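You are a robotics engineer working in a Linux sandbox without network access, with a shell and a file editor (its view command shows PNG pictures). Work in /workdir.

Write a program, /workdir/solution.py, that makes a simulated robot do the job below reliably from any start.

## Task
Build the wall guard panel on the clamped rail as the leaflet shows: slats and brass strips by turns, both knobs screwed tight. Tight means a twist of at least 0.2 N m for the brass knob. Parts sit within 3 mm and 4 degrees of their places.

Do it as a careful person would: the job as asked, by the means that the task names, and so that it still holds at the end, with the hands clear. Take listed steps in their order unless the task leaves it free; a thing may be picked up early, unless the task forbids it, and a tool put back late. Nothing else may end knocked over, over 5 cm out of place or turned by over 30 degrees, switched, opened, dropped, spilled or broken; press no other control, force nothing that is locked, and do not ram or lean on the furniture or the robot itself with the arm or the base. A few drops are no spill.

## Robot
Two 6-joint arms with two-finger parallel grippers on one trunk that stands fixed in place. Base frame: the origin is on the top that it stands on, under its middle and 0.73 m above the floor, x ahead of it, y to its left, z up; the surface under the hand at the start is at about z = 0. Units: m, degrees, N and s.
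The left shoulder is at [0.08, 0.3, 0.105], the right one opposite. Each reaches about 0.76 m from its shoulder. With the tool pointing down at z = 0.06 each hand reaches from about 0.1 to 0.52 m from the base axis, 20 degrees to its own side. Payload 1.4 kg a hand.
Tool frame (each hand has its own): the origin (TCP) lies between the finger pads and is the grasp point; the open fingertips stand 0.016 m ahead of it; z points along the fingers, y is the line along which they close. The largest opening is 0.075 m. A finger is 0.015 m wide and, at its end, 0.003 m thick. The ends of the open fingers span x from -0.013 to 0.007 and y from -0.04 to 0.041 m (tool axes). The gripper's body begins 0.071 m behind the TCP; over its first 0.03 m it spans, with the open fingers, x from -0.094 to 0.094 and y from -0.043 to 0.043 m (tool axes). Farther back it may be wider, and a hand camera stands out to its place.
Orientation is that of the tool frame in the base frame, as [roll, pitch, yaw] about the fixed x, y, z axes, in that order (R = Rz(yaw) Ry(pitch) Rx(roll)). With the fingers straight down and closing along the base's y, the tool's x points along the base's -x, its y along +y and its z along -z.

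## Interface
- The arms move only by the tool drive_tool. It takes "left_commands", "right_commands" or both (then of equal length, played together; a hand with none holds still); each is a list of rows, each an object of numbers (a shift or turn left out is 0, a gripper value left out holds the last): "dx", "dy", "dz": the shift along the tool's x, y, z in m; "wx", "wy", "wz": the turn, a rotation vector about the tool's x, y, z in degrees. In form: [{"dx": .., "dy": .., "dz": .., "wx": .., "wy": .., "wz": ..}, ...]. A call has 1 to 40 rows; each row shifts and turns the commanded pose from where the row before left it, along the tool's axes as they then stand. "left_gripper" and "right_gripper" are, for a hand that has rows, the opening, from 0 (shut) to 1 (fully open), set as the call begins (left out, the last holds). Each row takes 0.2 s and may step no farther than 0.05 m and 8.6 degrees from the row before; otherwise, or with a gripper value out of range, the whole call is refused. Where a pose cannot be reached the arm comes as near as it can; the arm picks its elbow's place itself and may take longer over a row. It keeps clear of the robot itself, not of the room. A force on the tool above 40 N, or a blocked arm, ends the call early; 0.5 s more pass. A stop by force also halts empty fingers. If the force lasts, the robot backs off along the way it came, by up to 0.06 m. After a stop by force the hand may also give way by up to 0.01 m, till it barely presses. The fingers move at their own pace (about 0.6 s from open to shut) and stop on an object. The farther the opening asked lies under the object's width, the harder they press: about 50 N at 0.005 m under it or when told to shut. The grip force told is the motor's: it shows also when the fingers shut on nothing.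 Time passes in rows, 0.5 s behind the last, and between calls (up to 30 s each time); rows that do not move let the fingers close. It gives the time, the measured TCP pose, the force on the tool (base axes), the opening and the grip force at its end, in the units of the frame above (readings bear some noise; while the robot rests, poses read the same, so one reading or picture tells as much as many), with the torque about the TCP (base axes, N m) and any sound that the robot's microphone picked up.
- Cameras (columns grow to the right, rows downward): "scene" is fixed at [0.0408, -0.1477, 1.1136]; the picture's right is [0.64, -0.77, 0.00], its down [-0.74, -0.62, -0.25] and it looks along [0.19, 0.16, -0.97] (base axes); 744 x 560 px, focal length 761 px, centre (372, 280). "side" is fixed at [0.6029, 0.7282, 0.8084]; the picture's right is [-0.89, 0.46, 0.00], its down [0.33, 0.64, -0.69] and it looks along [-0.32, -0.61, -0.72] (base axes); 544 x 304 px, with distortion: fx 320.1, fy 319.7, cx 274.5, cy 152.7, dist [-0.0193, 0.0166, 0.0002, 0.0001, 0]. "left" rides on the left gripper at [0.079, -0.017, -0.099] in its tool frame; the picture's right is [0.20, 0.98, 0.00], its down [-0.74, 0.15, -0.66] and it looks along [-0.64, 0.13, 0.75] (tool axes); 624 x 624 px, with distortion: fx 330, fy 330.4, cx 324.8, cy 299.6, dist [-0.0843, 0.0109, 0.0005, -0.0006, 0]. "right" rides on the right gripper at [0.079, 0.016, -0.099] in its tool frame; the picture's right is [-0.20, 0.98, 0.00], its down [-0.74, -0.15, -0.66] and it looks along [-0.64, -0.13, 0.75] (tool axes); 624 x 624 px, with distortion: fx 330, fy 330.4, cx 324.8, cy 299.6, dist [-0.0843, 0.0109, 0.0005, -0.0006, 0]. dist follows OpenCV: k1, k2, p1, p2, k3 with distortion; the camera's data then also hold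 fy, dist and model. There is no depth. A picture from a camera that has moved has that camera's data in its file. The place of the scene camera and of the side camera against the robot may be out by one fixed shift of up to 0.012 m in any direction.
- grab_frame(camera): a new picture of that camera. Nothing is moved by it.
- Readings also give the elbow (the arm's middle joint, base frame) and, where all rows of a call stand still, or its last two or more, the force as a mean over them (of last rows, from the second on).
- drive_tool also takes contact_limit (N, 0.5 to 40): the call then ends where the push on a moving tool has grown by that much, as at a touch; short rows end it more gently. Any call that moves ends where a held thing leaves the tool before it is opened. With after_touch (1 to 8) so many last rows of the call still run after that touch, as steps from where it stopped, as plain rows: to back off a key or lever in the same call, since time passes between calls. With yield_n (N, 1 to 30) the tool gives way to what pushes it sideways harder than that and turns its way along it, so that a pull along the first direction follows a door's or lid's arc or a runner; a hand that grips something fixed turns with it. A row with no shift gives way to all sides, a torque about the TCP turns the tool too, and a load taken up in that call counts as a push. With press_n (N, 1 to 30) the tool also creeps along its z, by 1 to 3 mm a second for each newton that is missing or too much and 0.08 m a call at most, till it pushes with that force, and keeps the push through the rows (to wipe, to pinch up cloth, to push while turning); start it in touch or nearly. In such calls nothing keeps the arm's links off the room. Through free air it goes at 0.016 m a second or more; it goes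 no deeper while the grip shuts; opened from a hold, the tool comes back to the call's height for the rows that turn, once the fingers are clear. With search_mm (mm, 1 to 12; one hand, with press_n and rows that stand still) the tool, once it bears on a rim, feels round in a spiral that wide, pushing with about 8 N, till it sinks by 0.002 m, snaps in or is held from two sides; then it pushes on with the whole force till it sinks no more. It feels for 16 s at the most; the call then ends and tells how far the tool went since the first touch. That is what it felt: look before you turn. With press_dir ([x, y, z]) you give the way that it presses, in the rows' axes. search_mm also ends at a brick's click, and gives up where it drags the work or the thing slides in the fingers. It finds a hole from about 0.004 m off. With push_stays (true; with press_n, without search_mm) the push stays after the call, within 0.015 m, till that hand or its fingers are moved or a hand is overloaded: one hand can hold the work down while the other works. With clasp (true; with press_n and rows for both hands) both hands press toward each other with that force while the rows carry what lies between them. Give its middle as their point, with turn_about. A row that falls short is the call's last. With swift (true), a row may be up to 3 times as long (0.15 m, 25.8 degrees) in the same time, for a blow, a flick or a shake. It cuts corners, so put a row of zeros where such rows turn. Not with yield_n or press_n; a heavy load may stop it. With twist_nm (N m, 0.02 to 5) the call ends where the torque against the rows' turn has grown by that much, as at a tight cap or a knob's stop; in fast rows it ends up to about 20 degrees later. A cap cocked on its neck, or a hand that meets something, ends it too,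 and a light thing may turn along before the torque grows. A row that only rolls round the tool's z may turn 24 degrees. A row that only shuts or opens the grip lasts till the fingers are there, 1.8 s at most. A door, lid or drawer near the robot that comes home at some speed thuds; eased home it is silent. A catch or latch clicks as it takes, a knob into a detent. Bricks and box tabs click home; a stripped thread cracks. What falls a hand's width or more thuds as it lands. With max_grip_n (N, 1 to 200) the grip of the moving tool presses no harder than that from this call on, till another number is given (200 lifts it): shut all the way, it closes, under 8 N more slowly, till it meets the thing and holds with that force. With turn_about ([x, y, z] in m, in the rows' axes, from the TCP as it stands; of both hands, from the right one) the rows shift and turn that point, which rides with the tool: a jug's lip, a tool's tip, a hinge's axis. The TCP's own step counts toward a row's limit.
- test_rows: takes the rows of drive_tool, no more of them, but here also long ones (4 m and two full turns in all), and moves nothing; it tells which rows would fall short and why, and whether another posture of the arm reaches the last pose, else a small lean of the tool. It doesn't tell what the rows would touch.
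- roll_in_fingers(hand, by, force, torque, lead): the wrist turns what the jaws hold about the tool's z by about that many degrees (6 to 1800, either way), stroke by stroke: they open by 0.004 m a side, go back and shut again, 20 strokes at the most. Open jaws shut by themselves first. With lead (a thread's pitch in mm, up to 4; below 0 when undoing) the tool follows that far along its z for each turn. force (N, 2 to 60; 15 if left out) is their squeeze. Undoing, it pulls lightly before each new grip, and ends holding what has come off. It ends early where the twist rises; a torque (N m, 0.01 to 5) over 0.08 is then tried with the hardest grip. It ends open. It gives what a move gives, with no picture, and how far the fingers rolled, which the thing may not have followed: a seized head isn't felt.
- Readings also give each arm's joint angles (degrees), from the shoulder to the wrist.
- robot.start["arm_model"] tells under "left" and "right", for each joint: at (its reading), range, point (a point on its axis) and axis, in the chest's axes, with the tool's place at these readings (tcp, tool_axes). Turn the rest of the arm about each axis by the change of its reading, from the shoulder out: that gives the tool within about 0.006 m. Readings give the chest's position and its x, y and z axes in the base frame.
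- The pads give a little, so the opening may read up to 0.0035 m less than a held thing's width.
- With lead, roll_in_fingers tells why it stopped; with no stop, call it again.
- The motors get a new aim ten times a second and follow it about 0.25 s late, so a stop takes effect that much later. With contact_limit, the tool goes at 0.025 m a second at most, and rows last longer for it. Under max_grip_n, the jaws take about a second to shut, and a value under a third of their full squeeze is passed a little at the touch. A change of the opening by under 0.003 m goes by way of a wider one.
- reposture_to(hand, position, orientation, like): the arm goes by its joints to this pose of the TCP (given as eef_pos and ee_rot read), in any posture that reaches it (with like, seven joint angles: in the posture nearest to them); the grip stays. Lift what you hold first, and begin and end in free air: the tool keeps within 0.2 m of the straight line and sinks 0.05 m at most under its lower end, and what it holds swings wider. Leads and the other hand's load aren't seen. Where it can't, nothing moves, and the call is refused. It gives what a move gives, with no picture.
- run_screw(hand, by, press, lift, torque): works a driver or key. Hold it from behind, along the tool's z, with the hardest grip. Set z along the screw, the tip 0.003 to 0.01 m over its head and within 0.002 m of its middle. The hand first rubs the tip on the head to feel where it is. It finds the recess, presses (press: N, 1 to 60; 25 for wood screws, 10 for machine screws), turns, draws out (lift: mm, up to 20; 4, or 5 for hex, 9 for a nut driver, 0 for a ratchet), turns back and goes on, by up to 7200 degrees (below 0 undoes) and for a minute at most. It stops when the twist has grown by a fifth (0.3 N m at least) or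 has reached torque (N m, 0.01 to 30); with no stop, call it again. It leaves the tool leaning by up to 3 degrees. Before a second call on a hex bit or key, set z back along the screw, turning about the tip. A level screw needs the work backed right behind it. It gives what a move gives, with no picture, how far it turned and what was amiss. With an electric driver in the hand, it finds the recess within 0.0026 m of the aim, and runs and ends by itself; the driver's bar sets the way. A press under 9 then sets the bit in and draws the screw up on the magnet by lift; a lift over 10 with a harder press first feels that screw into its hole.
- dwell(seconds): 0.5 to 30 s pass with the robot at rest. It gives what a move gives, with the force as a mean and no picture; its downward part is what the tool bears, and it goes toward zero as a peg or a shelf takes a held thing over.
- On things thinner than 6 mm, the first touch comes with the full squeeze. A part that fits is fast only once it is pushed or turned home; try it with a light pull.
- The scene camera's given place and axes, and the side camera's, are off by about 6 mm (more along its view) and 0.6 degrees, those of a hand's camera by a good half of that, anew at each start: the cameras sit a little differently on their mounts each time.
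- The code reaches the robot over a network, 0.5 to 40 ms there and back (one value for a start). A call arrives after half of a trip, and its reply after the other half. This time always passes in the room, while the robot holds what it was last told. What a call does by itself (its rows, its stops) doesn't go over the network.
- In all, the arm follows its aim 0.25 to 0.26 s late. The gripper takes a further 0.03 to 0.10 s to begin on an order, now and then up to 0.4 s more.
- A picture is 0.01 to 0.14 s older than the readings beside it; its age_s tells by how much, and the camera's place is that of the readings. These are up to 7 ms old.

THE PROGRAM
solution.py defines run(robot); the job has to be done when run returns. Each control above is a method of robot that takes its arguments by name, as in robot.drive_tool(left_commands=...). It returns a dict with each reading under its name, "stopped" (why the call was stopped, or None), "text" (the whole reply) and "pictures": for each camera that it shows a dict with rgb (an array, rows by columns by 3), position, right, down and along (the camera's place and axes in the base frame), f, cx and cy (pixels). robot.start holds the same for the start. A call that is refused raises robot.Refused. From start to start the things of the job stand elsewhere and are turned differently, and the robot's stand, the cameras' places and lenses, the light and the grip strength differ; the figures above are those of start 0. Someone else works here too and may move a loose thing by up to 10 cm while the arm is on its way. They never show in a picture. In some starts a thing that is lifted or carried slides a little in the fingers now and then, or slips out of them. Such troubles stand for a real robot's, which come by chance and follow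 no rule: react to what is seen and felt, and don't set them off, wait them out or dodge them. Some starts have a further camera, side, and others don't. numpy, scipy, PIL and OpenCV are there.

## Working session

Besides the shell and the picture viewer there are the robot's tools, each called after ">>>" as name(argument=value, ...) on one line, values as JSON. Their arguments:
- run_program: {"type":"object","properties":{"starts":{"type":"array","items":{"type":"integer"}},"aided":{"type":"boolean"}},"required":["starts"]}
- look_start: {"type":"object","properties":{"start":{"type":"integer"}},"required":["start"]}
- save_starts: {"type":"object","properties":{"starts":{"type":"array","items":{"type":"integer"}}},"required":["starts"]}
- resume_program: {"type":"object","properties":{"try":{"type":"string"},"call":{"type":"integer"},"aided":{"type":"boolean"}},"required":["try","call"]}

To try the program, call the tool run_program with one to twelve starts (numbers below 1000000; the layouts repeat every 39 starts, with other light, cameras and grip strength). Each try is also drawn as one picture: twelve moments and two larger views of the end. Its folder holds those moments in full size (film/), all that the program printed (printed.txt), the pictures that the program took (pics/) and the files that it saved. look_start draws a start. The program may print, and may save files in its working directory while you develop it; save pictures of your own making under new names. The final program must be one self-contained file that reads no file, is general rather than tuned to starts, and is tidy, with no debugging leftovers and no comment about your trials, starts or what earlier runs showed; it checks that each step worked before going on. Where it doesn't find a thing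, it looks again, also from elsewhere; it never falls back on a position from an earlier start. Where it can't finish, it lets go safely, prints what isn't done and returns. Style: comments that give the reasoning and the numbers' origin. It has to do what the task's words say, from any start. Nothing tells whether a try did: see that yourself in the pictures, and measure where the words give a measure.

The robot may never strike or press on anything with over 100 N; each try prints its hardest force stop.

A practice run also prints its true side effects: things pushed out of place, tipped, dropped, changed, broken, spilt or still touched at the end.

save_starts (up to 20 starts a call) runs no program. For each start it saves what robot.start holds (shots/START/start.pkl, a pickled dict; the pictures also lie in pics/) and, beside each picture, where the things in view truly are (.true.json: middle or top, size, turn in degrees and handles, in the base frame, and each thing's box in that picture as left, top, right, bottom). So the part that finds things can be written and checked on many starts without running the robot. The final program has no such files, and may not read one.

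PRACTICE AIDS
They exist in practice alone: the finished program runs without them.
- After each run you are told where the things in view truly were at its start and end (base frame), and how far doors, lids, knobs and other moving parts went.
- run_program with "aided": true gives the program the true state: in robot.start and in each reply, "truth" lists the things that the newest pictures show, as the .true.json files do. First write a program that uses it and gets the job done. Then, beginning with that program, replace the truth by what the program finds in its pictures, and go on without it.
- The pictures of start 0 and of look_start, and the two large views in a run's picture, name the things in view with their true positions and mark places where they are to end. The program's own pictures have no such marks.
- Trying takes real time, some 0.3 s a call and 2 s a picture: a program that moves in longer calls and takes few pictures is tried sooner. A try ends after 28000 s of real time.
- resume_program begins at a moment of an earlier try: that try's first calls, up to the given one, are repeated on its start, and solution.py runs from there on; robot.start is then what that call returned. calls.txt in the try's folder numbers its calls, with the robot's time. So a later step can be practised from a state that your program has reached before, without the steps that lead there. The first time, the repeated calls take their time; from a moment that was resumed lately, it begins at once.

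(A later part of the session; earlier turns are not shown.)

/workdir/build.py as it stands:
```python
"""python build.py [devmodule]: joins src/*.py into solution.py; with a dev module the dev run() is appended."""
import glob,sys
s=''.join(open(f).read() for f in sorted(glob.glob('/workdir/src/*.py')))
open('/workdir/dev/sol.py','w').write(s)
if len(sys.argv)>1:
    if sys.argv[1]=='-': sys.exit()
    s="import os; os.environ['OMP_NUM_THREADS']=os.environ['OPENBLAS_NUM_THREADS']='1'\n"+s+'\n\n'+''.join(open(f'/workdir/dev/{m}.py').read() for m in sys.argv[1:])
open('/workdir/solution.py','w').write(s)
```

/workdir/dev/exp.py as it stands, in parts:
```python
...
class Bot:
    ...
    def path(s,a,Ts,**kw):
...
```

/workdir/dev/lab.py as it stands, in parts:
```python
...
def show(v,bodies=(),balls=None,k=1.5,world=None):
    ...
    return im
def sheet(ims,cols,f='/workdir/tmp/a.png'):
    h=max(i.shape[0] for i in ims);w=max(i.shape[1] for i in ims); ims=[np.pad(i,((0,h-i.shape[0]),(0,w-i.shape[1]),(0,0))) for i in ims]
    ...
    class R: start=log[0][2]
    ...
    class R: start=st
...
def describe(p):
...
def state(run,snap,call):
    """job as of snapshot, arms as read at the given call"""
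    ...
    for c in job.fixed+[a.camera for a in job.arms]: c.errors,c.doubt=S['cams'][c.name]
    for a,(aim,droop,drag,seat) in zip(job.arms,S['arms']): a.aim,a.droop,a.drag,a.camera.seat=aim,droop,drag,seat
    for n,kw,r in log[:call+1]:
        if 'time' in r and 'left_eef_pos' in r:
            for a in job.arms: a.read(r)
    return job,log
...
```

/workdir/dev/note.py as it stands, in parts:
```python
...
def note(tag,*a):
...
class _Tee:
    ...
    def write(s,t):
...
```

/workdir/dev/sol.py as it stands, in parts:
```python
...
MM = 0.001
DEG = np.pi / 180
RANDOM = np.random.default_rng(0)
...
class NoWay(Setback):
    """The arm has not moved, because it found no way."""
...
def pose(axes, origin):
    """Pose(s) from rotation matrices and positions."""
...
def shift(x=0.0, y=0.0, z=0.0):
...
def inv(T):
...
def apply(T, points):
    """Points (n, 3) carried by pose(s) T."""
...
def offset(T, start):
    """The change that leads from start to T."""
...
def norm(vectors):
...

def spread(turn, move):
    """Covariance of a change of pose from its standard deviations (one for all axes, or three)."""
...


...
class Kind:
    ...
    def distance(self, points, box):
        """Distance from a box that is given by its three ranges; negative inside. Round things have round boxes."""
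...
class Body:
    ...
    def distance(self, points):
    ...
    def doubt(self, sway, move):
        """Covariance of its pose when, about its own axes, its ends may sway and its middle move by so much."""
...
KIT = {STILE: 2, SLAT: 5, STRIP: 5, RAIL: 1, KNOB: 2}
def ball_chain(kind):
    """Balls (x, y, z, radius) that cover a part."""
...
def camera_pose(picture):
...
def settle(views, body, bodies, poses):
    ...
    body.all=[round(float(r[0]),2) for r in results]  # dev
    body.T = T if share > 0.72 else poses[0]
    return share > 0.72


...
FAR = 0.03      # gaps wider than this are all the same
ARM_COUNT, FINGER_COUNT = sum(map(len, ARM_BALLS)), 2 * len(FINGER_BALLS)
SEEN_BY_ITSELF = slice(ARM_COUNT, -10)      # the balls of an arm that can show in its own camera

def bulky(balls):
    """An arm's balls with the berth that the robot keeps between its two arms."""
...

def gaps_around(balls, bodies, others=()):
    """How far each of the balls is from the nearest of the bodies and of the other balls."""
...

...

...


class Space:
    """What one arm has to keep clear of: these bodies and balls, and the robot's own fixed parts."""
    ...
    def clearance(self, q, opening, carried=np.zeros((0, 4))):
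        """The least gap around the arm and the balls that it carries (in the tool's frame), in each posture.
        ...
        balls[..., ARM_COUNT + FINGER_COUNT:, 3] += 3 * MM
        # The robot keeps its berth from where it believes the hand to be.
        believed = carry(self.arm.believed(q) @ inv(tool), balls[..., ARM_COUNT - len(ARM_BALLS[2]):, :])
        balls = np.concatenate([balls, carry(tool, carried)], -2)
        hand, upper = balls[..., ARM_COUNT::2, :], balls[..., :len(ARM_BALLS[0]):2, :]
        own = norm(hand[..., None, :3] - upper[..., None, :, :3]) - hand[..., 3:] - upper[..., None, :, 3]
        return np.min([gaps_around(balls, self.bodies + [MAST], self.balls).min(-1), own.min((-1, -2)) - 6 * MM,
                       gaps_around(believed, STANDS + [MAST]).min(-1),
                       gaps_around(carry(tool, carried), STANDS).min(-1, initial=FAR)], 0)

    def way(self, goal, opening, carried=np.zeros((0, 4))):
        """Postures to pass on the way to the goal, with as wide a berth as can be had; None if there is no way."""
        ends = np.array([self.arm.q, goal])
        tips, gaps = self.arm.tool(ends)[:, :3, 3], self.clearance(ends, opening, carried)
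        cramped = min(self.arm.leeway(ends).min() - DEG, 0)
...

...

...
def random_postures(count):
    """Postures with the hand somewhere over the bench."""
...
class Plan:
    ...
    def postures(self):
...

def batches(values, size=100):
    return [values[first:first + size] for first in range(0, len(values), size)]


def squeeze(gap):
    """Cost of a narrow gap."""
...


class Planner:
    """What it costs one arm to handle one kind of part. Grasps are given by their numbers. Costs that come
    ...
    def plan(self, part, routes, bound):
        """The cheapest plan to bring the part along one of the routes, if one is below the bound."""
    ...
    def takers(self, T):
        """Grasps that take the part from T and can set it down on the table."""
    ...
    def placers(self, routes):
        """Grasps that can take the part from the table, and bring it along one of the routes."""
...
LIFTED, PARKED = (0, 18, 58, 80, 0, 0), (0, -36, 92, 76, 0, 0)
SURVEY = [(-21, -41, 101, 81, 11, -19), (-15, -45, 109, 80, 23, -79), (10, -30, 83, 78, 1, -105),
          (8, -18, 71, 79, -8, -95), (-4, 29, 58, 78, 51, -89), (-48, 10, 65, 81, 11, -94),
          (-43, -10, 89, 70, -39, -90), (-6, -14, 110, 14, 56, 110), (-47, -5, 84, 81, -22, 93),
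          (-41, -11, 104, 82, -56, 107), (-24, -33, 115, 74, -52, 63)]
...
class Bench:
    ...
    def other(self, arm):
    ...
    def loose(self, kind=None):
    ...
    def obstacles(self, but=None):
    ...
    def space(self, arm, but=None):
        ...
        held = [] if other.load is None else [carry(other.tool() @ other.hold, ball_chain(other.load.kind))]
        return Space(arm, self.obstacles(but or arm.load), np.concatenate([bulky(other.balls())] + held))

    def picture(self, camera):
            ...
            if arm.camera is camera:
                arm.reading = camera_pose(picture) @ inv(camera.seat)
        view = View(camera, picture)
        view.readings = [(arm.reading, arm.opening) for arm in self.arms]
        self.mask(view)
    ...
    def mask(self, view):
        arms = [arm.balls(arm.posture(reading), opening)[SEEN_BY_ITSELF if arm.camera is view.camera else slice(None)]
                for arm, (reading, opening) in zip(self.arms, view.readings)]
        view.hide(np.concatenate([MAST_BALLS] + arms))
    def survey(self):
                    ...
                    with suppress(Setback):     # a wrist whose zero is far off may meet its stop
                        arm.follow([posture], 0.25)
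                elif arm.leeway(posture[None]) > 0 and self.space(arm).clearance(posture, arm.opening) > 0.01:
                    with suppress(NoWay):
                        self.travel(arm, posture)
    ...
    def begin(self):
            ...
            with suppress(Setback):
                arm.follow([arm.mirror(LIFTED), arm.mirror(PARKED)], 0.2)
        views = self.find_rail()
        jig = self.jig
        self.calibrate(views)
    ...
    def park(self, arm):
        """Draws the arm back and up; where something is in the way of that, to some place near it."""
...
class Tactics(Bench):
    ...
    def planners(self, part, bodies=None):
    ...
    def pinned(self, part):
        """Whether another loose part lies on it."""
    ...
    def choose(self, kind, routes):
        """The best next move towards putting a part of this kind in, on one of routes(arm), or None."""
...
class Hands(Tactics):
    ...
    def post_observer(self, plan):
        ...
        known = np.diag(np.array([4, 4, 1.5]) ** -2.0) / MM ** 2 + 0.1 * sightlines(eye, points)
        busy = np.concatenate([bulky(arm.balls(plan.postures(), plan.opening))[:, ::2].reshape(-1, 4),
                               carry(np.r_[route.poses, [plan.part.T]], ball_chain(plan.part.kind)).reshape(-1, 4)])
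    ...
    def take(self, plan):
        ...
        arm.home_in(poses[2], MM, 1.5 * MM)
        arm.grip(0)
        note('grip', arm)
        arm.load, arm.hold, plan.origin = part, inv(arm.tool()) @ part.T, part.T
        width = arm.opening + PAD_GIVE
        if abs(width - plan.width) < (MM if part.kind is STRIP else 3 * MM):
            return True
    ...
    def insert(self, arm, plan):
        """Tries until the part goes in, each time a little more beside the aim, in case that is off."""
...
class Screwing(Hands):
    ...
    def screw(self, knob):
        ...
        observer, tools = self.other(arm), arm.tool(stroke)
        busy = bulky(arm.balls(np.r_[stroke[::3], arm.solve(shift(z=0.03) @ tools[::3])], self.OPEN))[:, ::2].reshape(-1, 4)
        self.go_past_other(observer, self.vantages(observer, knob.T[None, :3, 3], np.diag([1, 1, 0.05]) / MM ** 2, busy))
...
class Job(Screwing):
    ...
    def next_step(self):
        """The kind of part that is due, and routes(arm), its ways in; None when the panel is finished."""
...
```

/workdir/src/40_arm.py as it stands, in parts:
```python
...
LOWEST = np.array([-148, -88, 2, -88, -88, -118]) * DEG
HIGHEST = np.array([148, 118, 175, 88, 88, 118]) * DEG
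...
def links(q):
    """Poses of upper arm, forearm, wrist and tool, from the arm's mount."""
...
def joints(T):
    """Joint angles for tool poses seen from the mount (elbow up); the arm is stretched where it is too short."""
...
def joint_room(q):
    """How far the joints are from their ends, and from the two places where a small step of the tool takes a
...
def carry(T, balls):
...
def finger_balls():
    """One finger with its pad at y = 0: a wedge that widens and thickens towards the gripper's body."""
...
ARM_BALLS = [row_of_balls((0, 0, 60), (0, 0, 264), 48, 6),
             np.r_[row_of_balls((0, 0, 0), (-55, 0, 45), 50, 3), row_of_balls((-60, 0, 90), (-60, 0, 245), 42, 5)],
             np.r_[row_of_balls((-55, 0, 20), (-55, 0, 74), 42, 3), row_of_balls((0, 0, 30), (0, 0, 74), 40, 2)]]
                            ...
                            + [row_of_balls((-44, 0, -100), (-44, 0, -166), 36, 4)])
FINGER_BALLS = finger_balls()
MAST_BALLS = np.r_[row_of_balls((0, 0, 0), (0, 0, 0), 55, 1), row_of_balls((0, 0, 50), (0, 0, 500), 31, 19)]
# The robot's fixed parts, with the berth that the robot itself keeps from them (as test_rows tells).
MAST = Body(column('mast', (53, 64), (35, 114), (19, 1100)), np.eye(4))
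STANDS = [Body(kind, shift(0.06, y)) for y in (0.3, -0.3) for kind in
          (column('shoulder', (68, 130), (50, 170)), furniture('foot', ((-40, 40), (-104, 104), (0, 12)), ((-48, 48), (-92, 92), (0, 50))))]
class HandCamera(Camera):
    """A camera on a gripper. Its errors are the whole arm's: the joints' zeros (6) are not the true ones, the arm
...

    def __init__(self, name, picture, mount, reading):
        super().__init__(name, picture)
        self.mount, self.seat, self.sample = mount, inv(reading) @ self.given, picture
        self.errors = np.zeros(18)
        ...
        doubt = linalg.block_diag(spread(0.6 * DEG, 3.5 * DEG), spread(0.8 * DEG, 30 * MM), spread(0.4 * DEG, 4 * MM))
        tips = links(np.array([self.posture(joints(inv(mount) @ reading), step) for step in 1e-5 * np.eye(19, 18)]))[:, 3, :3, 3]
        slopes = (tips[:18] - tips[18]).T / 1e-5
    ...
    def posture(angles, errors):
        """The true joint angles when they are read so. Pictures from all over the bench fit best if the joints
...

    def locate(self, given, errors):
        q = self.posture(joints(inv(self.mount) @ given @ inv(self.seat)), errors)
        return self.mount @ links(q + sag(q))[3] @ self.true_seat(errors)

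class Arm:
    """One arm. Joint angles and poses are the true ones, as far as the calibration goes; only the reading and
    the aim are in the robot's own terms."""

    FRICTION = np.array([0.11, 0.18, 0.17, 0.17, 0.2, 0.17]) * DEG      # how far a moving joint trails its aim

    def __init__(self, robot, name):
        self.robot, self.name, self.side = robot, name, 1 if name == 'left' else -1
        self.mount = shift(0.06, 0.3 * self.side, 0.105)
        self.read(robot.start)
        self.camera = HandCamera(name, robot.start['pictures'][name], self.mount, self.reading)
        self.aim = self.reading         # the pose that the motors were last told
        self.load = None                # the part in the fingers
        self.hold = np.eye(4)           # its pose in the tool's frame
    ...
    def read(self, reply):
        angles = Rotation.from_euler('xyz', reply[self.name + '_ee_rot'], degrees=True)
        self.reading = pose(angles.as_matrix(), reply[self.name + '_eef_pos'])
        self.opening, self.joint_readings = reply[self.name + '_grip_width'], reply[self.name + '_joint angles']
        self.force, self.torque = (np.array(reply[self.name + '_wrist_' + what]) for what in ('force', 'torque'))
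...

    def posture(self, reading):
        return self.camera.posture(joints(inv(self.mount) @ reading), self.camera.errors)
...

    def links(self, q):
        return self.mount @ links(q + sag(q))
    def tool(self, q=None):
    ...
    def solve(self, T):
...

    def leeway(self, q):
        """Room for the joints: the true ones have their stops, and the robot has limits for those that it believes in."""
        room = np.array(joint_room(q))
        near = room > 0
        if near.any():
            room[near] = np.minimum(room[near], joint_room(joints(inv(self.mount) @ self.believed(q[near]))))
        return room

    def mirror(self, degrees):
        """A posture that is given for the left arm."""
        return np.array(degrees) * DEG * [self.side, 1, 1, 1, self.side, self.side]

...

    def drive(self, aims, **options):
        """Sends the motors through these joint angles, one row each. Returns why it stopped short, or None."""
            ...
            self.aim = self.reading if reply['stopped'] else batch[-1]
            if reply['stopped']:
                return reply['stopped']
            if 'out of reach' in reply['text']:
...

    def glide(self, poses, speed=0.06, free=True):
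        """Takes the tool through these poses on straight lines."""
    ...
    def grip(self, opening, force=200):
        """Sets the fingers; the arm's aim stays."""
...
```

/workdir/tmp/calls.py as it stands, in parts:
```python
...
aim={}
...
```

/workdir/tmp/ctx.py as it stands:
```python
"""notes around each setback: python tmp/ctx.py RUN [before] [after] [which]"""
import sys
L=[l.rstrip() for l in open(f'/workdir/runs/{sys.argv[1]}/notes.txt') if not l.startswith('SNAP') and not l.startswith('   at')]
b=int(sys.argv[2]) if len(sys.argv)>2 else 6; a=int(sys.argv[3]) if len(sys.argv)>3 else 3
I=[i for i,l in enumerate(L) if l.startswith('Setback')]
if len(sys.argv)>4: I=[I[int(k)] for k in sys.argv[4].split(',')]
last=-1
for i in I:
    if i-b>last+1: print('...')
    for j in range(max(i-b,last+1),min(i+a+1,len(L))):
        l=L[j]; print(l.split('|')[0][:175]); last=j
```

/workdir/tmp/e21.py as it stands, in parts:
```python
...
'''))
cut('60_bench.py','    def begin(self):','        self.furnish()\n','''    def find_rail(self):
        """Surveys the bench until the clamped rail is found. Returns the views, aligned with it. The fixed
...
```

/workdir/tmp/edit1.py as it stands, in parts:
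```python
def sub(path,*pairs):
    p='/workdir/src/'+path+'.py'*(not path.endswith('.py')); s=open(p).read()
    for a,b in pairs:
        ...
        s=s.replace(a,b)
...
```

```bash
cd /workdir; cat > tmp/e32.py <<'E'
import sys; sys.path.insert(0,'/workdir/tmp')
from edit1 import *
sub('40_arm',
('''the reading and
    the aim are in the robot's own terms."""''','''the angles that
    it reads and those that it aims at are in the robot's own terms."""'''),
('''      # how far a moving joint trails its aim
''','''      # how far a moving joint trails its aim
    # A joint's true angle draws away from its reading by 0.1 rad/s at most, as series of pictures show.
    DRIFT = 0.08
'''),
('''        self.camera = HandCamera(name, robot.start['pictures'][name], self.mount, self.reading)
        self.aim = self.reading         # the pose that the motors were last told
''','''        self.camera = HandCamera(name, robot.start['pictures'][name], self.mount, self.angles)
        self.aim = self.angles          # what the motors were last told
'''),
('''        angles = Rotation.from_euler('xyz', reply[self.name + '_ee_rot'], degrees=True)
        self.reading = pose(angles.as_matrix(), reply[self.name + '_eef_pos'])
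''','''        axes = Rotation.from_euler('xyz', reply[self.name + '_ee_rot'], degrees=True).as_matrix()
        self.angles = joints(inv(self.mount) @ pose(axes, reply[self.name + '_eef_pos']))
'''),
('''    def __init__(self, name, picture, mount, reading):''','''    def __init__(self, name, picture, mount, angles):'''),
('''mount, inv(reading) @ self.given, picture''','''mount, inv(mount @ links(angles)[3]) @ self.given, picture'''),
('''self.posture(joints(inv(mount) @ reading), step)''','''self.posture(angles, step)'''),
('''    def locate(self, given, errors):
        q = self.posture(joints(inv(self.mount) @ given @ inv(self.seat)), errors)
''','''    def angles(self, given):
        """What the joints read when the camera's place is given so."""
        return joints(inv(self.mount) @ given @ inv(self.seat))

    def locate(self, given, errors):
        q = self.posture(self.angles(given), errors)
'''))
cut('40_arm','    def posture(self, reading):','    def links(self, q):','''    def posture(self, angles):
        return self.camera.posture(angles, self.camera.errors)

    @property
    def q(self):
        return self.posture(self.angles)

    def believed(self, q, rounds=4):
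        """What the joints read in these postures, found step by step; and by what factor the steps shrink."""
        angles, steps = q - self.camera.errors[:6], []
        for _ in range(rounds):
            steps.append(q - self.posture(angles))
            angles = angles + steps[-1]
        return angles, norm(steps[-1]) / (norm(steps[-2]) + 1e-6)

''')
cut('40_arm','    def leeway(self, q):','    def mirror(','''    def leeway(self, q):
        """Room for the joints: the true ones have their stops, and the robot has limits for those that it believes in.
        Where the steps towards those shrink by less than half, the arm is near to no longer following its aim."""
        room = np.array(joint_room(q))
        near = room > 0
        if near.any():
            angles, shrink = self.believed(q[near])
            room[near] = np.min([room[near], joint_room(angles), (0.55 - shrink) * 50 * DEG], 0)
        return room

''')
cut('40_arm','    def drive(self, aims, **options):','    def glide(','''    def berth(self, q=None, opening=None):
        """Balls that the other arm keeps off: around this one, and around where the robot believes it to be."""
        q = self.q if q is None else q
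        balls = self.balls(np.stack([q, self.believed(q)[0]]), opening)
        balls[..., :ARM_COUNT, 3] += 14 * MM        # the robot's own margins, as test_rows tells
        balls[..., ARM_COUNT:, 3] += 6 * MM
        return np.concatenate([balls[..., :ARM_COUNT, :], balls[..., ARM_COUNT::2, :]], -2).reshape(-1, 4)

    def drive(self, aims):
        """Sends the motors through these aims, one row each. Returns why they stopped short, or None."""
        for batch in batches(np.clip(aims, LOWEST + 0.2 * DEG, HIGHEST - 0.2 * DEG), 40):
            poses = links(np.r_[[self.aim], batch])[:, 3]
            changes = offset(inv(poses[:-1]) @ poses[1:], np.eye(4)) / [DEG, DEG, DEG, 1, 1, 1]
            rows = [dict(zip(('wx', 'wy', 'wz', 'dx', 'dy', 'dz'), change.tolist())) for change in changes]
            reply = self.robot.drive_tool(**{self.name + '_commands': rows})
            self.read(reply)
            self.aim = self.angles if reply['stopped'] else batch[-1]
            if reply['stopped']:
                return reply['stopped']
            if 'out of reach' in reply['text']:
                self.relax()
                return 'the robot keeps it off its own body'
        return None

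    def relax(self):
        """Makes the present pose the aim. Rows count from the aim, so it has to be known, even where the robot
        has changed it to keep clear of itself."""
        self.aim, self.droop = self.angles, np.zeros(6)
        T = self.mount @ links(self.aim)[3]
        with suppress(self.robot.Refused):
            self.read(self.robot.reposture_to(hand=self.name, position=T[:3, 3].tolist(), like=self.joint_readings,
                                              orientation=Rotation.from_matrix(T[:3, :3]).as_euler('xyz', degrees=True).tolist()))

    def follow(self, way, speed, free=True, creep=0.15 * MM):
        """Goes through these joint angles with the tool at that speed (m/s) at most. The aim leads each joint by
        its friction and its droop. After a free move, what is still amiss is put down to the droop."""
        way = np.r_[[self.q], way]
        fine = np.concatenate([way[:1]] + [np.linspace(a, b, int(np.abs(b - a).max() / (0.5 * DEG)) + 2)[1:]
                                           for a, b in zip(way, way[1:])])
        goals, aims = self.believed(fine, 12)[0], [self.aim]
        for step, goal in zip(np.diff(fine, axis=0), goals[1:]):
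            self.drag = np.clip(self.drag + step / (0.3 * DEG), -1, 1)
            aims.append(goal + self.droop + self.FRICTION * self.drag)
        aims = np.array(aims)
        # A row lasts 0.2 s and may turn 8.6 degrees; turns count as the way of a point 0.2 m out.
        poses, stride = links(aims)[:, 3], min(0.2 * speed, 0.2 * 8 * DEG)
        change = offset(poses[1:], poses[:-1])
        steps = np.max([norm(change[:, 3:]), 0.2 * norm(change[:, :3]), 0.2 * np.abs(np.diff(aims, axis=0)).max(1),
                        np.abs(np.diff(fine - goals, axis=0)).max(1) * stride / (0.2 * self.DRIFT)], 0)
        length = np.r_[0, np.cumsum(steps + 1e-9)]
        # The arm trembles the more the faster it goes, so the last rows shrink to a creep.
        left = np.r_[0, np.cumsum(np.minimum(stride, creep * 1.7 ** np.minimum(np.arange(2000), 20)))]
        left = left[:max(np.searchsorted(left, length[-1]), 3) + 1]
        ticks = length[-1] * (1 - left[-2::-1] / left[-1])
        stopped = self.drive(np.stack([np.interp(ticks, length, angles) for angles in aims.T], 1))
        # An arm that still trails at the end of a long move may be called blocked, though nothing pushes it.
        if stopped and not ('blocked' in stopped and norm(self.force) < 6 and np.abs(way[-1] - self.q).max() < 4 * DEG):
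            raise (Slipped if 'left the tool' in stopped else Setback)(f'the {self.name} arm: {stopped}')
        if free and not stopped:
            self.droop = 0.5 * (self.droop + self.aim - self.FRICTION * self.drag - self.angles)
            if np.abs(self.droop).max() > 2.6 * DEG:        # twice what weight explains
                note('RELAX', self.droop[:3] / DEG * MM, self.droop[3:] / DEG * MM)
                self.relax()

''')
sub('40_arm',('''        if reply['stopped']:
            self.aim = self.reading''','''        if reply['stopped']:
            self.aim = self.angles'''),
('''FINGER_BALLS = finger_balls()
''','''FINGER_BALLS = finger_balls()
ARM_COUNT, FINGER_COUNT = sum(map(len, ARM_BALLS)), 2 * len(FINGER_BALLS)
SEEN_BY_ITSELF = slice(ARM_COUNT, -10)      # the balls of an arm that can show in its own camera
'''))
cut('50_space','ARM_COUNT, FINGER_COUNT =','def gaps_around','\n\n')
cut('50_space','''        # The robot keeps its berth from where it believes the hand to be.''','    def way(','''        balls = np.concatenate([balls, carry(tool, carried)], -2)
        hand, upper = balls[..., ARM_COUNT::2, :], balls[..., :len(ARM_BALLS[0]):2, :]
        own = norm(hand[..., None, :3] - upper[..., None, :, :3]) - hand[..., 3:] - upper[..., None, :, 3]
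        # The robot keeps its own berth from where it believes the arm to be.
        believed = self.arm.balls(self.arm.believed(q)[0], opening) + [0, 0, 0, 3 * MM]
        return np.min([gaps_around(balls, self.bodies + [MAST], self.balls).min(-1), own.min((-1, -2)) - 6 * MM,
                       gaps_around(believed[..., :WRIST_ON, :], [], self.balls).min(-1),
                       gaps_around(believed[..., WRIST_ON:, :], STANDS + [MAST], self.balls).min(-1),
                       gaps_around(carry(tool, carried), STANDS).min(-1, initial=FAR)], 0)

''')
sub('40_arm',('''ARM_COUNT, FINGER_COUNT = sum(map(len, ARM_BALLS)), 2 * len(FINGER_BALLS)
''','''WRIST_ON, ARM_COUNT, FINGER_COUNT = sum(map(len, ARM_BALLS[:2])), sum(map(len, ARM_BALLS)), 2 * len(FINGER_BALLS)
'''))
cut('55_plan','def batches(','def squeeze(','')
sub('10_base',('def spread(turn, move):','''def batches(values, size=100):
    return [values[first:first + size] for first in range(0, len(values), size)]


def spread(turn, move):'''))
sub('60_bench',('[bulky(other.balls())] + held','[other.berth()] + held'),
('arm.reading = camera_pose(picture) @ inv(camera.seat)','arm.angles = camera.angles(camera_pose(picture))'),
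('view.readings = [(arm.reading, arm.opening)','view.readings = [(arm.angles, arm.opening)'),
('''        arms = [arm.balls(arm.posture(reading), opening)''','''        arms = [arm.balls(arm.posture(angles), opening)'''),
('for arm, (reading, opening) in zip','for arm, (angles, opening) in zip'),
('''                        arm.follow([posture], 0.25)
''','''                        arm.follow([posture], 0.25)
                    arm.read(self.robot.dwell(seconds=2))       # how long it drifts is not known yet
'''))
sub('70_job',('bulky(arm.balls(plan.postures(), plan.opening))[:, ::2].reshape(-1, 4)','arm.berth(plan.postures(), plan.opening)'),
('bulky(arm.balls(np.r_[stroke[::3], arm.solve(shift(z=0.03) @ tools[::3])], self.OPEN))[:, ::2].reshape(-1, 4)','arm.berth(np.r_[stroke[::4], arm.solve(shift(z=0.03) @ tools[::4])], self.OPEN)'))
E
python tmp/e32.py; python build.py -; grep -n "reading\b\|bulky\|\.believed" src/*.py | cut -c1-170
python - <<'E'
s=open('/workdir/dev/lab.py').read()
s=s.replace("    for a,(aim,droop,drag,seat) in zip(job.arms,S['arms']): a.aim,a.droop,a.drag,a.camera.seat=aim,droop,drag,seat\n","""    for a,(aim,droop,drag,seat) in zip(job.arms,S['arms']):
        a.aim,a.droop,a.drag,a.camera.seat=aim,droop,drag,seat
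        if aim.shape==(4,4): e=a.camera.errors; a.camera.errors=np.r_[e[6:12],-e[:6],e[12:]]; a.aim=joints(inv(a.mount)@aim); P=np.eye(18)[np.r_[6:12,0:6,12:18]]*np.repeat([1,-1,1],6)[:,None]; a.camera.doubt=P@a.camera.doubt@P.T
""")
open('/workdir/dev/lab.py','w').write(s)
E
python - <<'E'
import sys; sys.path.insert(0,'/workdir/dev')
from lab import *
job,log=state('022_start46',442,457); L,R=job.arms
def gap(a,b): d=cdist(a[:,:3],b[:,:3])-a[:,3:]-b[:,3]; return (d.min()/MM).round(1),np.unravel_index(d.argmin(),d.shape)
print('true',gap(L.balls(),R.balls()),'believed',gap(L.balls(L.angles),R.balls(R.angles)),ARM_COUNT,FINGER_COUNT,job.space(L).clearance(L.q,L.opening))
print(R.q/DEG,R.angles/DEG,R.believed(R.q)[0]/DEG,R.believed(R.q)[1])
q=random_postures(20000); t=time.time(); l=R.leeway(q); print(time.time()-t,(l>2.5*DEG).mean(),(L.leeway(q)>2.5*DEG).mean(),(joint_room(q)>2.5*DEG).mean())
ok=l>0; b=R.believed(q[ok],12)[0]; print(np.percentile(np.abs(R.posture(b)-q[ok]).max(1)/DEG,[50,90,99,99.9,100]))
print(R.leeway(np.array(list(map(R.mirror,SURVEY+[PARKED]))))/DEG)
E
```

```text
src/40_arm.py:159:    # A joint's true angle draws away from its reading by 0.1 rad/s at most, as series of pictures show.
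src/40_arm.py:211:            angles, shrink = self.believed(q[near])
src/40_arm.py:238:        balls = self.balls(np.stack([q, self.believed(q)[0]]), opening)
src/40_arm.py:274:        goals, aims = self.believed(fine, 12)[0], [self.aim]
src/50_space.py:50:        believed = self.arm.balls(self.arm.believed(q)[0], opening) + [0, 0, 0, 3 * MM]
src/70_job.py:263:    # 0.2 N m is asked for, and the reading holds about 0.04 of the wrist's own friction. The pads slip at about
true (np.float64(29.3), (np.int64(13), np.int64(142))) believed (np.float64(7.1), (np.int64(13), np.int64(142))) 19 94 -0.005806884307965915
[ 45.26  18.13  71.37  43.54 -62.12  83.6 ] [ 50.25  13.32  76.79  28.59 -55.96  90.47] [ 50.25  13.32  76.79  28.59 -55.96  90.47] 0.22150429875408578
0.4102895259857178 0.6812 0.8061 0.8089
[ 0.    0.    0.3  54.19 69.89]
[-25.31 -10.62   3.08   9.    10.     7.     5.4    8.     7.    -0.03 -19.1    4.15]
```

```bash
cd /workdir; python - <<'E'
import sys; sys.path.insert(0,'/workdir/dev')
from lab import *
job,log=state('022_start46',442,457); L,R=job.arms
q=random_postures(40000); q[:,2]-=RANDOM.uniform(0,8*DEG,len(q)); q[:,4]*=1.09
for sg in (1,-1,.4,-.4):
    e0=R.camera.errors.copy(); R.camera.errors=e0*sg
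    l=R.leeway(q); ok=l>0; Q=q[ok]; b=R.believed(Q,12)[0]; err=np.abs(R.posture(b)-Q).max(1)/DEG; b4,sh=R.believed(Q); e4=norm(b4-R.believed(Q,3)[0])/DEG
    print(sg,ok.mean(),(err>.5).sum(),(err[e4<1.5]>.5).sum(),(e4<1.5).mean(),np.percentile(np.abs(b4-b).max(1)/DEG,[50,90,99]))
    for k in np.nonzero(err>.5)[0][:4]: print('  ',(Q[k]/DEG).round(),(b4[k]/DEG).round(),sh[k].round(2),e4[k].round(1),err[k].round(1))
    R.camera.errors=e0
E
```

```text
1 0.66235 240 0 0.8904657658337737 [0.01 0.51 8.33]
   [-72.  14. 144.  40.  84.  17.] [-81.  12. 159. -23.  82. -23.] 0.31 12.9 1.1
   [ 51.  11. 142.  -5.  85. -19.] [ 52.  20. 135.  25.  86.  25.] 0.54 48.5 3.2
   [108.   9.  36.  61. -12.  30.] [114.  16.  27.  53.  -4.  33.] 0.53 41.5 44.9
   [104.  37.  44.  75.  60. -13.] [109.  46.  27.  80.  63.  -1.] 0.42 47.0 66.9
-1 0.623325 455 2 0.9034211687322024 [ 0.01  0.43 46.27]
   [ 6. 50. 48.  3. 14. 60.] [ 5. 60. 33. 18. 11. 58.] 0.43 49.4 71.9
   [-47.  39.  27. -50. -42.  83.] [-44.  40.  29. -42. -42.  78.] 0.38 18.8 39.4
   [ 18.  45.  47. -57.  -7. -42.] [ 16.  53.  35. -45. -11. -43.] 0.53 57.5 101.6
   [ 90. -64. 145. -47. -47.  52.] [ 65. -54. 145. -70. -52.  85.] 0.5 23.5 2.0
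0.4 0.764075 5 0 0.9912639466021006 [0.   0.03 0.37]
   [-66. -31.  78.  49. -86.  57.] [-69. -26.  67.  68. -87.  40.] 0.09 5.2 6.4
   [ 42.  61. 150.  60. -84.   0.] [ 45.  53. 158.  30. -86.  26.] 0.11 7.2 44.4
   [ 83. -47. 145. -10.  86.  41.] [ 85. -43. 147. -35.  88.  26.] 0.17 11.3 35.3
   [-73. -49. 107.  32. -85.  17.] [-74. -50. 107.  27. -84.  20.] 0.55 41.2 11.5
-0.4 0.74415 9 0 0.9931465430356783 [0.   0.02 0.43]
   [ 10.  54.  25.  54. -76. -22.] [ 10.  53.  29.  54. -76. -22.] 0.52 21.4 22.5
   [-22.  63.  36. -44. -28.  15.] [-21.  68.  27. -36. -28.  14.] 0.55 40.5 40.0
   [ 71. -16.  61.  23. -84.   2.] [ 70. -17.  67.   9. -85.  14.] 0.52 13.4 0.5
   [-48.  67.  38.  14.  -9. -24.] [-47.  74.  26.  24.  -9. -25.] 0.55 18.9 36.6
```

```bash
cd /workdir; cat > tmp/e33.py <<'E'
import sys; sys.path.insert(0,'/workdir/tmp')
from edit1 import *
cut('40_arm','    def believed(self, q, rounds=4):','    def links(self, q):','''    def believed(self, q, rounds=4):
        """What the joints read in these postures, found step by step. Also the room that this leaves: where the steps
        stay large, or shrink by less than half, the arm is close to no longer following its aim."""
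        angles, steps = q - self.camera.errors[:6], []
        for _ in range(rounds):
            step = q - self.posture(angles)
            angles, steps = angles + step, steps + [norm(step)]
        return angles, np.minimum(6 * (3 * DEG - steps[-1]), 50 * DEG * (0.55 - steps[-1] / (steps[-2] + 1e-6)))

''')
sub('40_arm',('''believes in.
        Where the steps towards those shrink by less than half, the arm is near to no longer following its aim."""''','''believes in."""'''),
('''            angles, shrink = self.believed(q[near])
            room[near] = np.min([room[near], joint_room(angles), (0.55 - shrink) * 50 * DEG], 0)''','''            angles, left = self.believed(q[near])
            room[near] = np.min([room[near], joint_room(angles), left], 0)'''),
('''        goals, aims = self.believed(fine, 12)[0], [self.aim]
''','''        goals, aims = self.believed(fine, 8)[0], [self.aim]
        if np.abs(self.posture(goals) - fine).max() > 3 * DEG:
            raise NoWay(f'the {self.name} arm cannot be steered there')
'''))
sub('60_bench',('''                arm.follow([arm.mirror(LIFTED), arm.mirror(PARKED)], 0.2)
''','''                arm.follow([arm.mirror(LIFTED), arm.mirror(PARKED)], 0.2)
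            arm.relax()
'''))
sub('35_search',('''    body.T = T if share > 0.72 else poses[0]
    return share > 0.72
''','''    # Its edges may also be those of a part that is known already.
    middle = apply(T, ball_chain(body.kind)[:, :3])
    there = share > 0.72 and all((other.distance(middle) < 0).mean() < 0.3 for other in bodies if other.kind in KIT and other is not body)
    body.T = T if there else poses[0]
    return there
'''))
sub('70_job',('''        arm.grip(0)
        part.T = arm.tool() @ arm.hold
        if arm.opening''','''        arm.grip(0)
        with suppress(NoWay):
            self.park(self.other(arm))
        part.T = arm.tool() @ arm.hold
        if arm.opening'''))
E
python tmp/e33.py; python build.py -; python tmp/ctx.py 022_start63 4 3;  python tmp/ctx.py 022_start48 8 2; python tmp/calls.py 022_start48 594 601 | cut -c1-200
```

```text
...
 314  638s down  [-0.1 -0.1  0.1  1.   0.8  0.3] l w9.0 g54 F[0.  0.8 1.2] T[17  2  1] -1.51 0
 318  644s seat  l w20.0 g0 F[ 0.2 -0.8 -0.4] T[-2 -4 -3] 0.88/144 e0.67/3 [ 0.1  0.2  0.1  0.6 -0.1  0.3] l0.4 r0.6
 322  656s wide  0.75 0.85 0.92/157 e0.00/0 [-3.2  3.3 -0.8 17.9 -0.7 -1. ]
 322  656s take  brass strip [  -3. -319.   10.] r5.2(t27/30 u53 w10 fall3) 0.92/157 e0.00/0 [-3.2  3.3 -0.8 17.9 -0.7 -1. ] r0.9
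Setback: the brass strip is not where it was
 376  753s again ('brass strip', '0.79/1227 e0.10/54') 
 376  753s found 15 ('brass strip', [305.0, -284.0, 11.0], [0.88, 0.94], '0.94/1211 e0.96/55') 0
 380  788s wide  0.82 0.67 0.74/186 e1.00/3 [ 0.   2.  -0.3  0.4  0.7  4.6]
...
 463  930s down  [-0.6 -0.7 -0.   0.5  0.   3.4] l w9.0 g54 F[-0.2 -0.4  2.1] T[31 -2  6] 2.29 0
 467  935s seat  l w20.0 g0 F[ 0.5 -0.2  0.2] T[1 1 0] 0.90/164 e0.40/5 [ 0.2 -0.4 -0.1  0.1  0.1 -0.2] l1.2 r0.5
 472  949s wide  0.77 0.83 0.90/132 e1.00/3 [-2.9  1.1 -0.2 11.7 -1.5 -2.7]
 472  949s take  brass strip [  -8. -246.    8.] r5.2(t29/30 u53 w10 fall3) 0.90/132 e1.00/3 [-2.9  1.1 -0.2 11.7 -1.5 -2.7] r0.4
Setback: the brass strip is not where it was
 525 1042s again ('brass strip', '0.88/1210 e0.09/56') 
 525 1042s found 15 ('brass strip', [306.0, -210.0, 11.0], [0.93, 0.93], '0.93/1195 e1.00/46') 0
 529 1076s wide  0.78 0.76 0.83/134 e1.00/3 [-1.6  1.8 -0.4 14.4 -0.7 -2.7]
...
 649 1270s wide  0.66 0.59 0.66/160 e0.56/9 [  2.1  -5.    2.2   4.3  18.1 -12.9]
 649 1270s seat  r w20.0 g0 F[-0.2  0.5 -0.2] T[ 1 -2 -3] 0.66/160 e0.56/9 [ 0.7 -0.9 -0.8  2.8 -0.5 20.8] r1.2 l1.8
 656 1295s wide  0.17 0.32 0.39/175 e0.11/36 [ -6.9   5.4 -47.2  -4.4   4.1  -2.2]
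 656 1295s take  brass strip [  3.  -0. 158.] l3.2(t91/90 u0 w12 fall9) 0.39/175 e0.11/36 [-0.  0.  0.  0.  0.  0.] l3.3
Setback: the brass strip is not where it was
 711 1398s again ('brass strip', '0.48/1610 e0.71/22') 
 711 1398s found 15 ('brass strip', [328.0, 29.0, 159.0], [0.91, 0.82], '0.82/1717 e0.86/85') 0
 717 1434s take  brass strip [  3.  -6. 158.] r3.3(t89/90 u1 w12 fall9) 0.91/184 e1.00/3 [ 0.   0.   1.4  1.1 -0.7 -0.3] r1.5
...
 748 1478s wide  0.56 0.65 0.72/404 e0.00/0 [ -0.2   2.   -0.5  -0.9   2.2 -12.1]
 748 1478s seat  r w22.1 g0 F[ 0.4  0.3 -2.2] T[ 1 -1  1] 0.72/404 e0.00/0 [0. 0. 0. 0. 0. 0.] r1.3 l0.8
 748 1478s wide  0.23 0.30 0.37/329 e0.00/1 [-0.8  1.3  0.6 12.6  3.2  5.1]
 748 1478s seat  r w22.1 g0 F[ 0.4  0.3 -2.2] T[ 1 -1  1] 0.37/329 e0.00/1 [ 0.6 -0.1 -0.8  0.2 -1.6 10.1] r1.2 l1.0
Setback: the brass strip is not seen where it was put
   SOUND 751 heard: thud
 802 1576s again ('brass strip', '0.38/1538 e0.86/11') 
 802 1576s found 15 ('brass strip', [415.0, -53.0, 3.0], [0.86, 0.94], '0.94/999 e0.95/50') 0
...
 581 1018s lined [ 1.5  5.2 -4.1 -0.8  4.5  5.3]
 586 1023s load  r w8.9 g54 F[-0.3 -0.4 -0.6] T[-5  1  0] 0.93/224 e1.00/30 [-0.2 -0.3 -0.1  1.1 -1.4  0.1] r2.1 l0.8 s0.5
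 586 1023s lined [ 1.4 -0.4  1.8  1.6 -0.5  2.1]
 588 1028s entry [-0.4  0.3 -0.1  0.9  0.7 -1.6] r w8.9 g54 F[0.4 1.3 0.5] T[-5  4 -6]
 589 1030s entry [-0.2  0.2  0.1  0.8  0.8 -2.2] r w8.9 g54 F[0.9 1.3 0.8] T[-7 -1 -2]
 590 1032s entry [ 0.2 -0.3  0.1  0.5  0.9  0.3] r w8.9 g54 F[-0.4 -0.4 -0.9] T[-3  1 -2]
 593 1032s load  r w8.9 g54 F[-0.4 -0.4 -0.9] T[-3  1 -2] 0.92/205 e0.74/14 [ 1.3 -0.2  0.1 -0.4  2.6  2.5] r2.2 l1.2 s1.4
 593 1032s in    [0.9 5.1 0.3 0.  5.  6.3]
Setback: something holds the right arm back
 606 1051s wide  0.48 0.86 0.93/290 e0.86/62 [-3.   1.3 -0.6 -0.1 -2.8 -3. ]
 606 1051s load  r w8.9 g54 F[-0.4 -0.8 -1. ] T[-7  0  0] 0.93/290 e0.86/62 [-3.   1.3 -0.6 -0.1 -2.8 -3. ] r1.9 l1.1 s0.7
594 1034s drive r 2 q [ 37.5  30.3  50.3  86.1 -17.8 -48.3] lag [ 0.3 -0.2 -0.2  0.3 -0.   0. ] p [375. -33. 190.] F [-1.4 -0.6 -1.4] w8.9  
595 1036s drive r 9 q [ 37.1  32.   44.7  88.5 -19.3 -48.3] lag [-0.1 -0.9  1.1 -0.7 -0.5 -0. ] p [379. -29. 203.] F [ 0.4 -1.  -1.5] w8.9  
596 1038s drive r 7 q [ 37.1  31.8  45.7  87.8 -19.2 -48.2] lag [-0.1 -0.8  0.2 -0.  -0.6 -0.1] p [379. -29. 200.] F [-0.3  0.7  0.3] w8.9  
597 1040s drive r 7 q [ 37.   31.7  45.7  87.9 -19.2 -48.2] lag [-0.1 -1.1  0.1 -0.1 -0.7 -0.2] p [379. -29. 200.] F [-0.3 -0.2 -0.8] w8.9  
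598 1042s drive r 7 q [ 36.9  31.4  45.6  87.8 -19.5 -48.4] lag [-0.  -0.9  0.1 -0.  -0.6 -0.2] p [380. -30. 203.] F [ 1.   0.5 -0.6] w8.9  
599 1044s drive r 7 q [ 36.9  31.4  45.5  87.9 -19.5 -48.4] lag [-0.  -0.8  0.2 -0.1 -0.5 -0.2] p [380. -30. 203.] F [-0.4 -0.6 -0.9] w8.9  
600 1045s drive r 7 q [ 36.9  31.2  46.1  87.5 -19.4 -48.2] lag [-0.  -0.6 -0.2  0.3 -0.6 -0.3] p [380. -30. 202.] F [0.6 0.2 0.8] w8.9  
601 1047s drive r 7 q [ 36.9  31.3  45.4  87.8 -19.4 -48.3] lag [ 0.  -0.5 -0.  -0.  -0.6 -0.3] p [380. -30. 204.] F [-0.8  0.  -0.9] w8.9  
```

```bash
cd /workdir; cat > tmp/ch.py <<'E'
import sys; sys.path.insert(0,'/workdir/dev')
from lab import *
run=sys.argv[1]
for snap in map(int,sys.argv[2:]):
    job,log=state(run,snap,snap); kind,routes=job.next_step(); t=time.process_time()
    print(snap,kind.name,[((p.T[:3,3]/MM).round().tolist(),job.pinned(p)) for p in job.loose(kind)])
    for part in job.loose(kind):
        print('  ',[describe(pl.plan(part,routes(pl.arm),30.)) for pl in job.planners(part)],[pl.takers(part.T)[2].min(initial=np.inf).round(1) for pl in job.planners(part)])
    print('  placers',[Planner(Space(a,[b for b in job.obstacles() if b not in job.loose(kind)]),part).placers(routes(a))[2].min(initial=np.inf).round(1) for a in job.arms])
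    p=job.choose(kind,routes); print('  ->',p.part.kind.name,describe(p),p.route.builds,(p.route.poses[-1][:3,3]/MM).round(),round(time.process_time()-t))
E
python tmp/ch.py 022_start46 376 420
```

```text
376 slat [([399.0, 159.0, 8.0], False), ([428.0, 383.0, 3.0], False), ([403.0, 192.0, 14.0], False), ([423.0, -14.0, 65.0], False)]
   ['--', '--'] [np.float64(2.7), np.float64(3.5)]
   ['--', '--'] [np.float64(3.6), np.float64(inf)]
   ['--', '--'] [np.float64(1.4), np.float64(2.5)]
   ['--', '--'] [np.float64(inf), np.float64(inf)]
  placers [np.float64(2.8), np.float64(2.8)]
  -> top rail l3.8(t1/0 u0 w32) False [217. -58.   9.] 92
420 slat [([399.0, 159.0, 8.0], False), ([428.0, 383.0, 3.0], False), ([403.0, 192.0, 14.0], False), ([423.0, -14.0, 65.0], False)]
   ['--', '--'] [np.float64(2.7), np.float64(3.5)]
   ['--', '--'] [np.float64(3.6), np.float64(inf)]
   ['--', '--'] [np.float64(1.4), np.float64(2.5)]
   ['--', '--'] [np.float64(inf), np.float64(inf)]
  placers [np.float64(2.8), np.float64(2.8)]
  -> knob l5.4(t30/30 u1 w26) False [219. 227.  10.] 132
```

```bash
cd /workdir; ls; wc src/*; cat build.py; cat dev/x2.py
```

```text
build.py
dev
pics
runs
shots
solution.py
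src
src_019
src_020
src_022
start0
tmp
   114    519   3832 src/10_base.py
   184   1311   9638 src/20_shapes.py
   286   2057  16363 src/30_vision.py
   195   1450  11030 src/35_search.py
   330   2557  18973 src/40_arm.py
   125    904   6907 src/50_space.py
   303   2290  17488 src/55_plan.py
   273   1627  13944 src/60_bench.py
    73    506   4394 src/65_choose.py
   451   2810  23707 src/70_job.py
  2334  16031 126276 total
"""python build.py [devmodule]: joins src/*.py into solution.py; with a dev module the dev run() is appended."""
import glob,sys
s=''.join(open(f).read() for f in sorted(glob.glob('/workdir/src/*.py')))
open('/workdir/dev/sol.py','w').write(s)
if len(sys.argv)>1:
    if sys.argv[1]=='-': sys.exit()
    s="import os; os.environ['OMP_NUM_THREADS']=os.environ['OPENBLAS_NUM_THREADS']='1'\n"+s+'\n\n'+''.join(open(f'/workdir/dev/{m}.py').read() for m in sys.argv[1:])
open('/workdir/solution.py','w').write(s)
class Enough(Exception): pass
class Dev(Job):
    setbacks=0; limit=3; mode='full'
    def on_setback(s,t):
        if not isinstance(t,Setback): import traceback; print(traceback.format_exc())
        print('   at',s.robot.n); s.robot.save(); s.setbacks+=1
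        if s.setbacks>s.limit: raise Enough
    def next_step(s):
        s.robot.save(); step=Job.next_step(s)
        if step and s.mode=='bars' and step[0] is KNOB: return None
        if step and s.mode=='short' and step[0] is SLAT:
            if not s.built(RAIL): return RAIL,lambda arm:rail_routes(s.jig,arm.side)
            if not s.built(KNOB): return KNOB,lambda arm:knob_routes(s.jig,1)+knob_routes(s.jig,-1)
            return None
        return step
def run(robot):
    global JOB
    import sys,resource
    sys.stdout=_Tee()
    robot=Recorder(robot); start=int(os.getcwd().split('start')[-1].split('_')[0])
    try:
        if robot.now>0: job=restore(robot,RESUME)
        else:
            JOB=job=Dev(robot); job.begin(); snapshot(job)
        job.mode=MODES.get(start,MODE); job.limit=LIMIT
        job.work(); job.finish()
    except Enough: pass
    finally: robot.save(); print('END',robot.n,robot.now,robot.npic,round(_tm.process_time()),resource.getrusage(0).ru_maxrss//1000,'MB'); sys.stdout=sys.stdout.out
MODES={}; MODE="full"; LIMIT=4
RESUME='/workdir/runs/018_start19/snap130.pkl'
```

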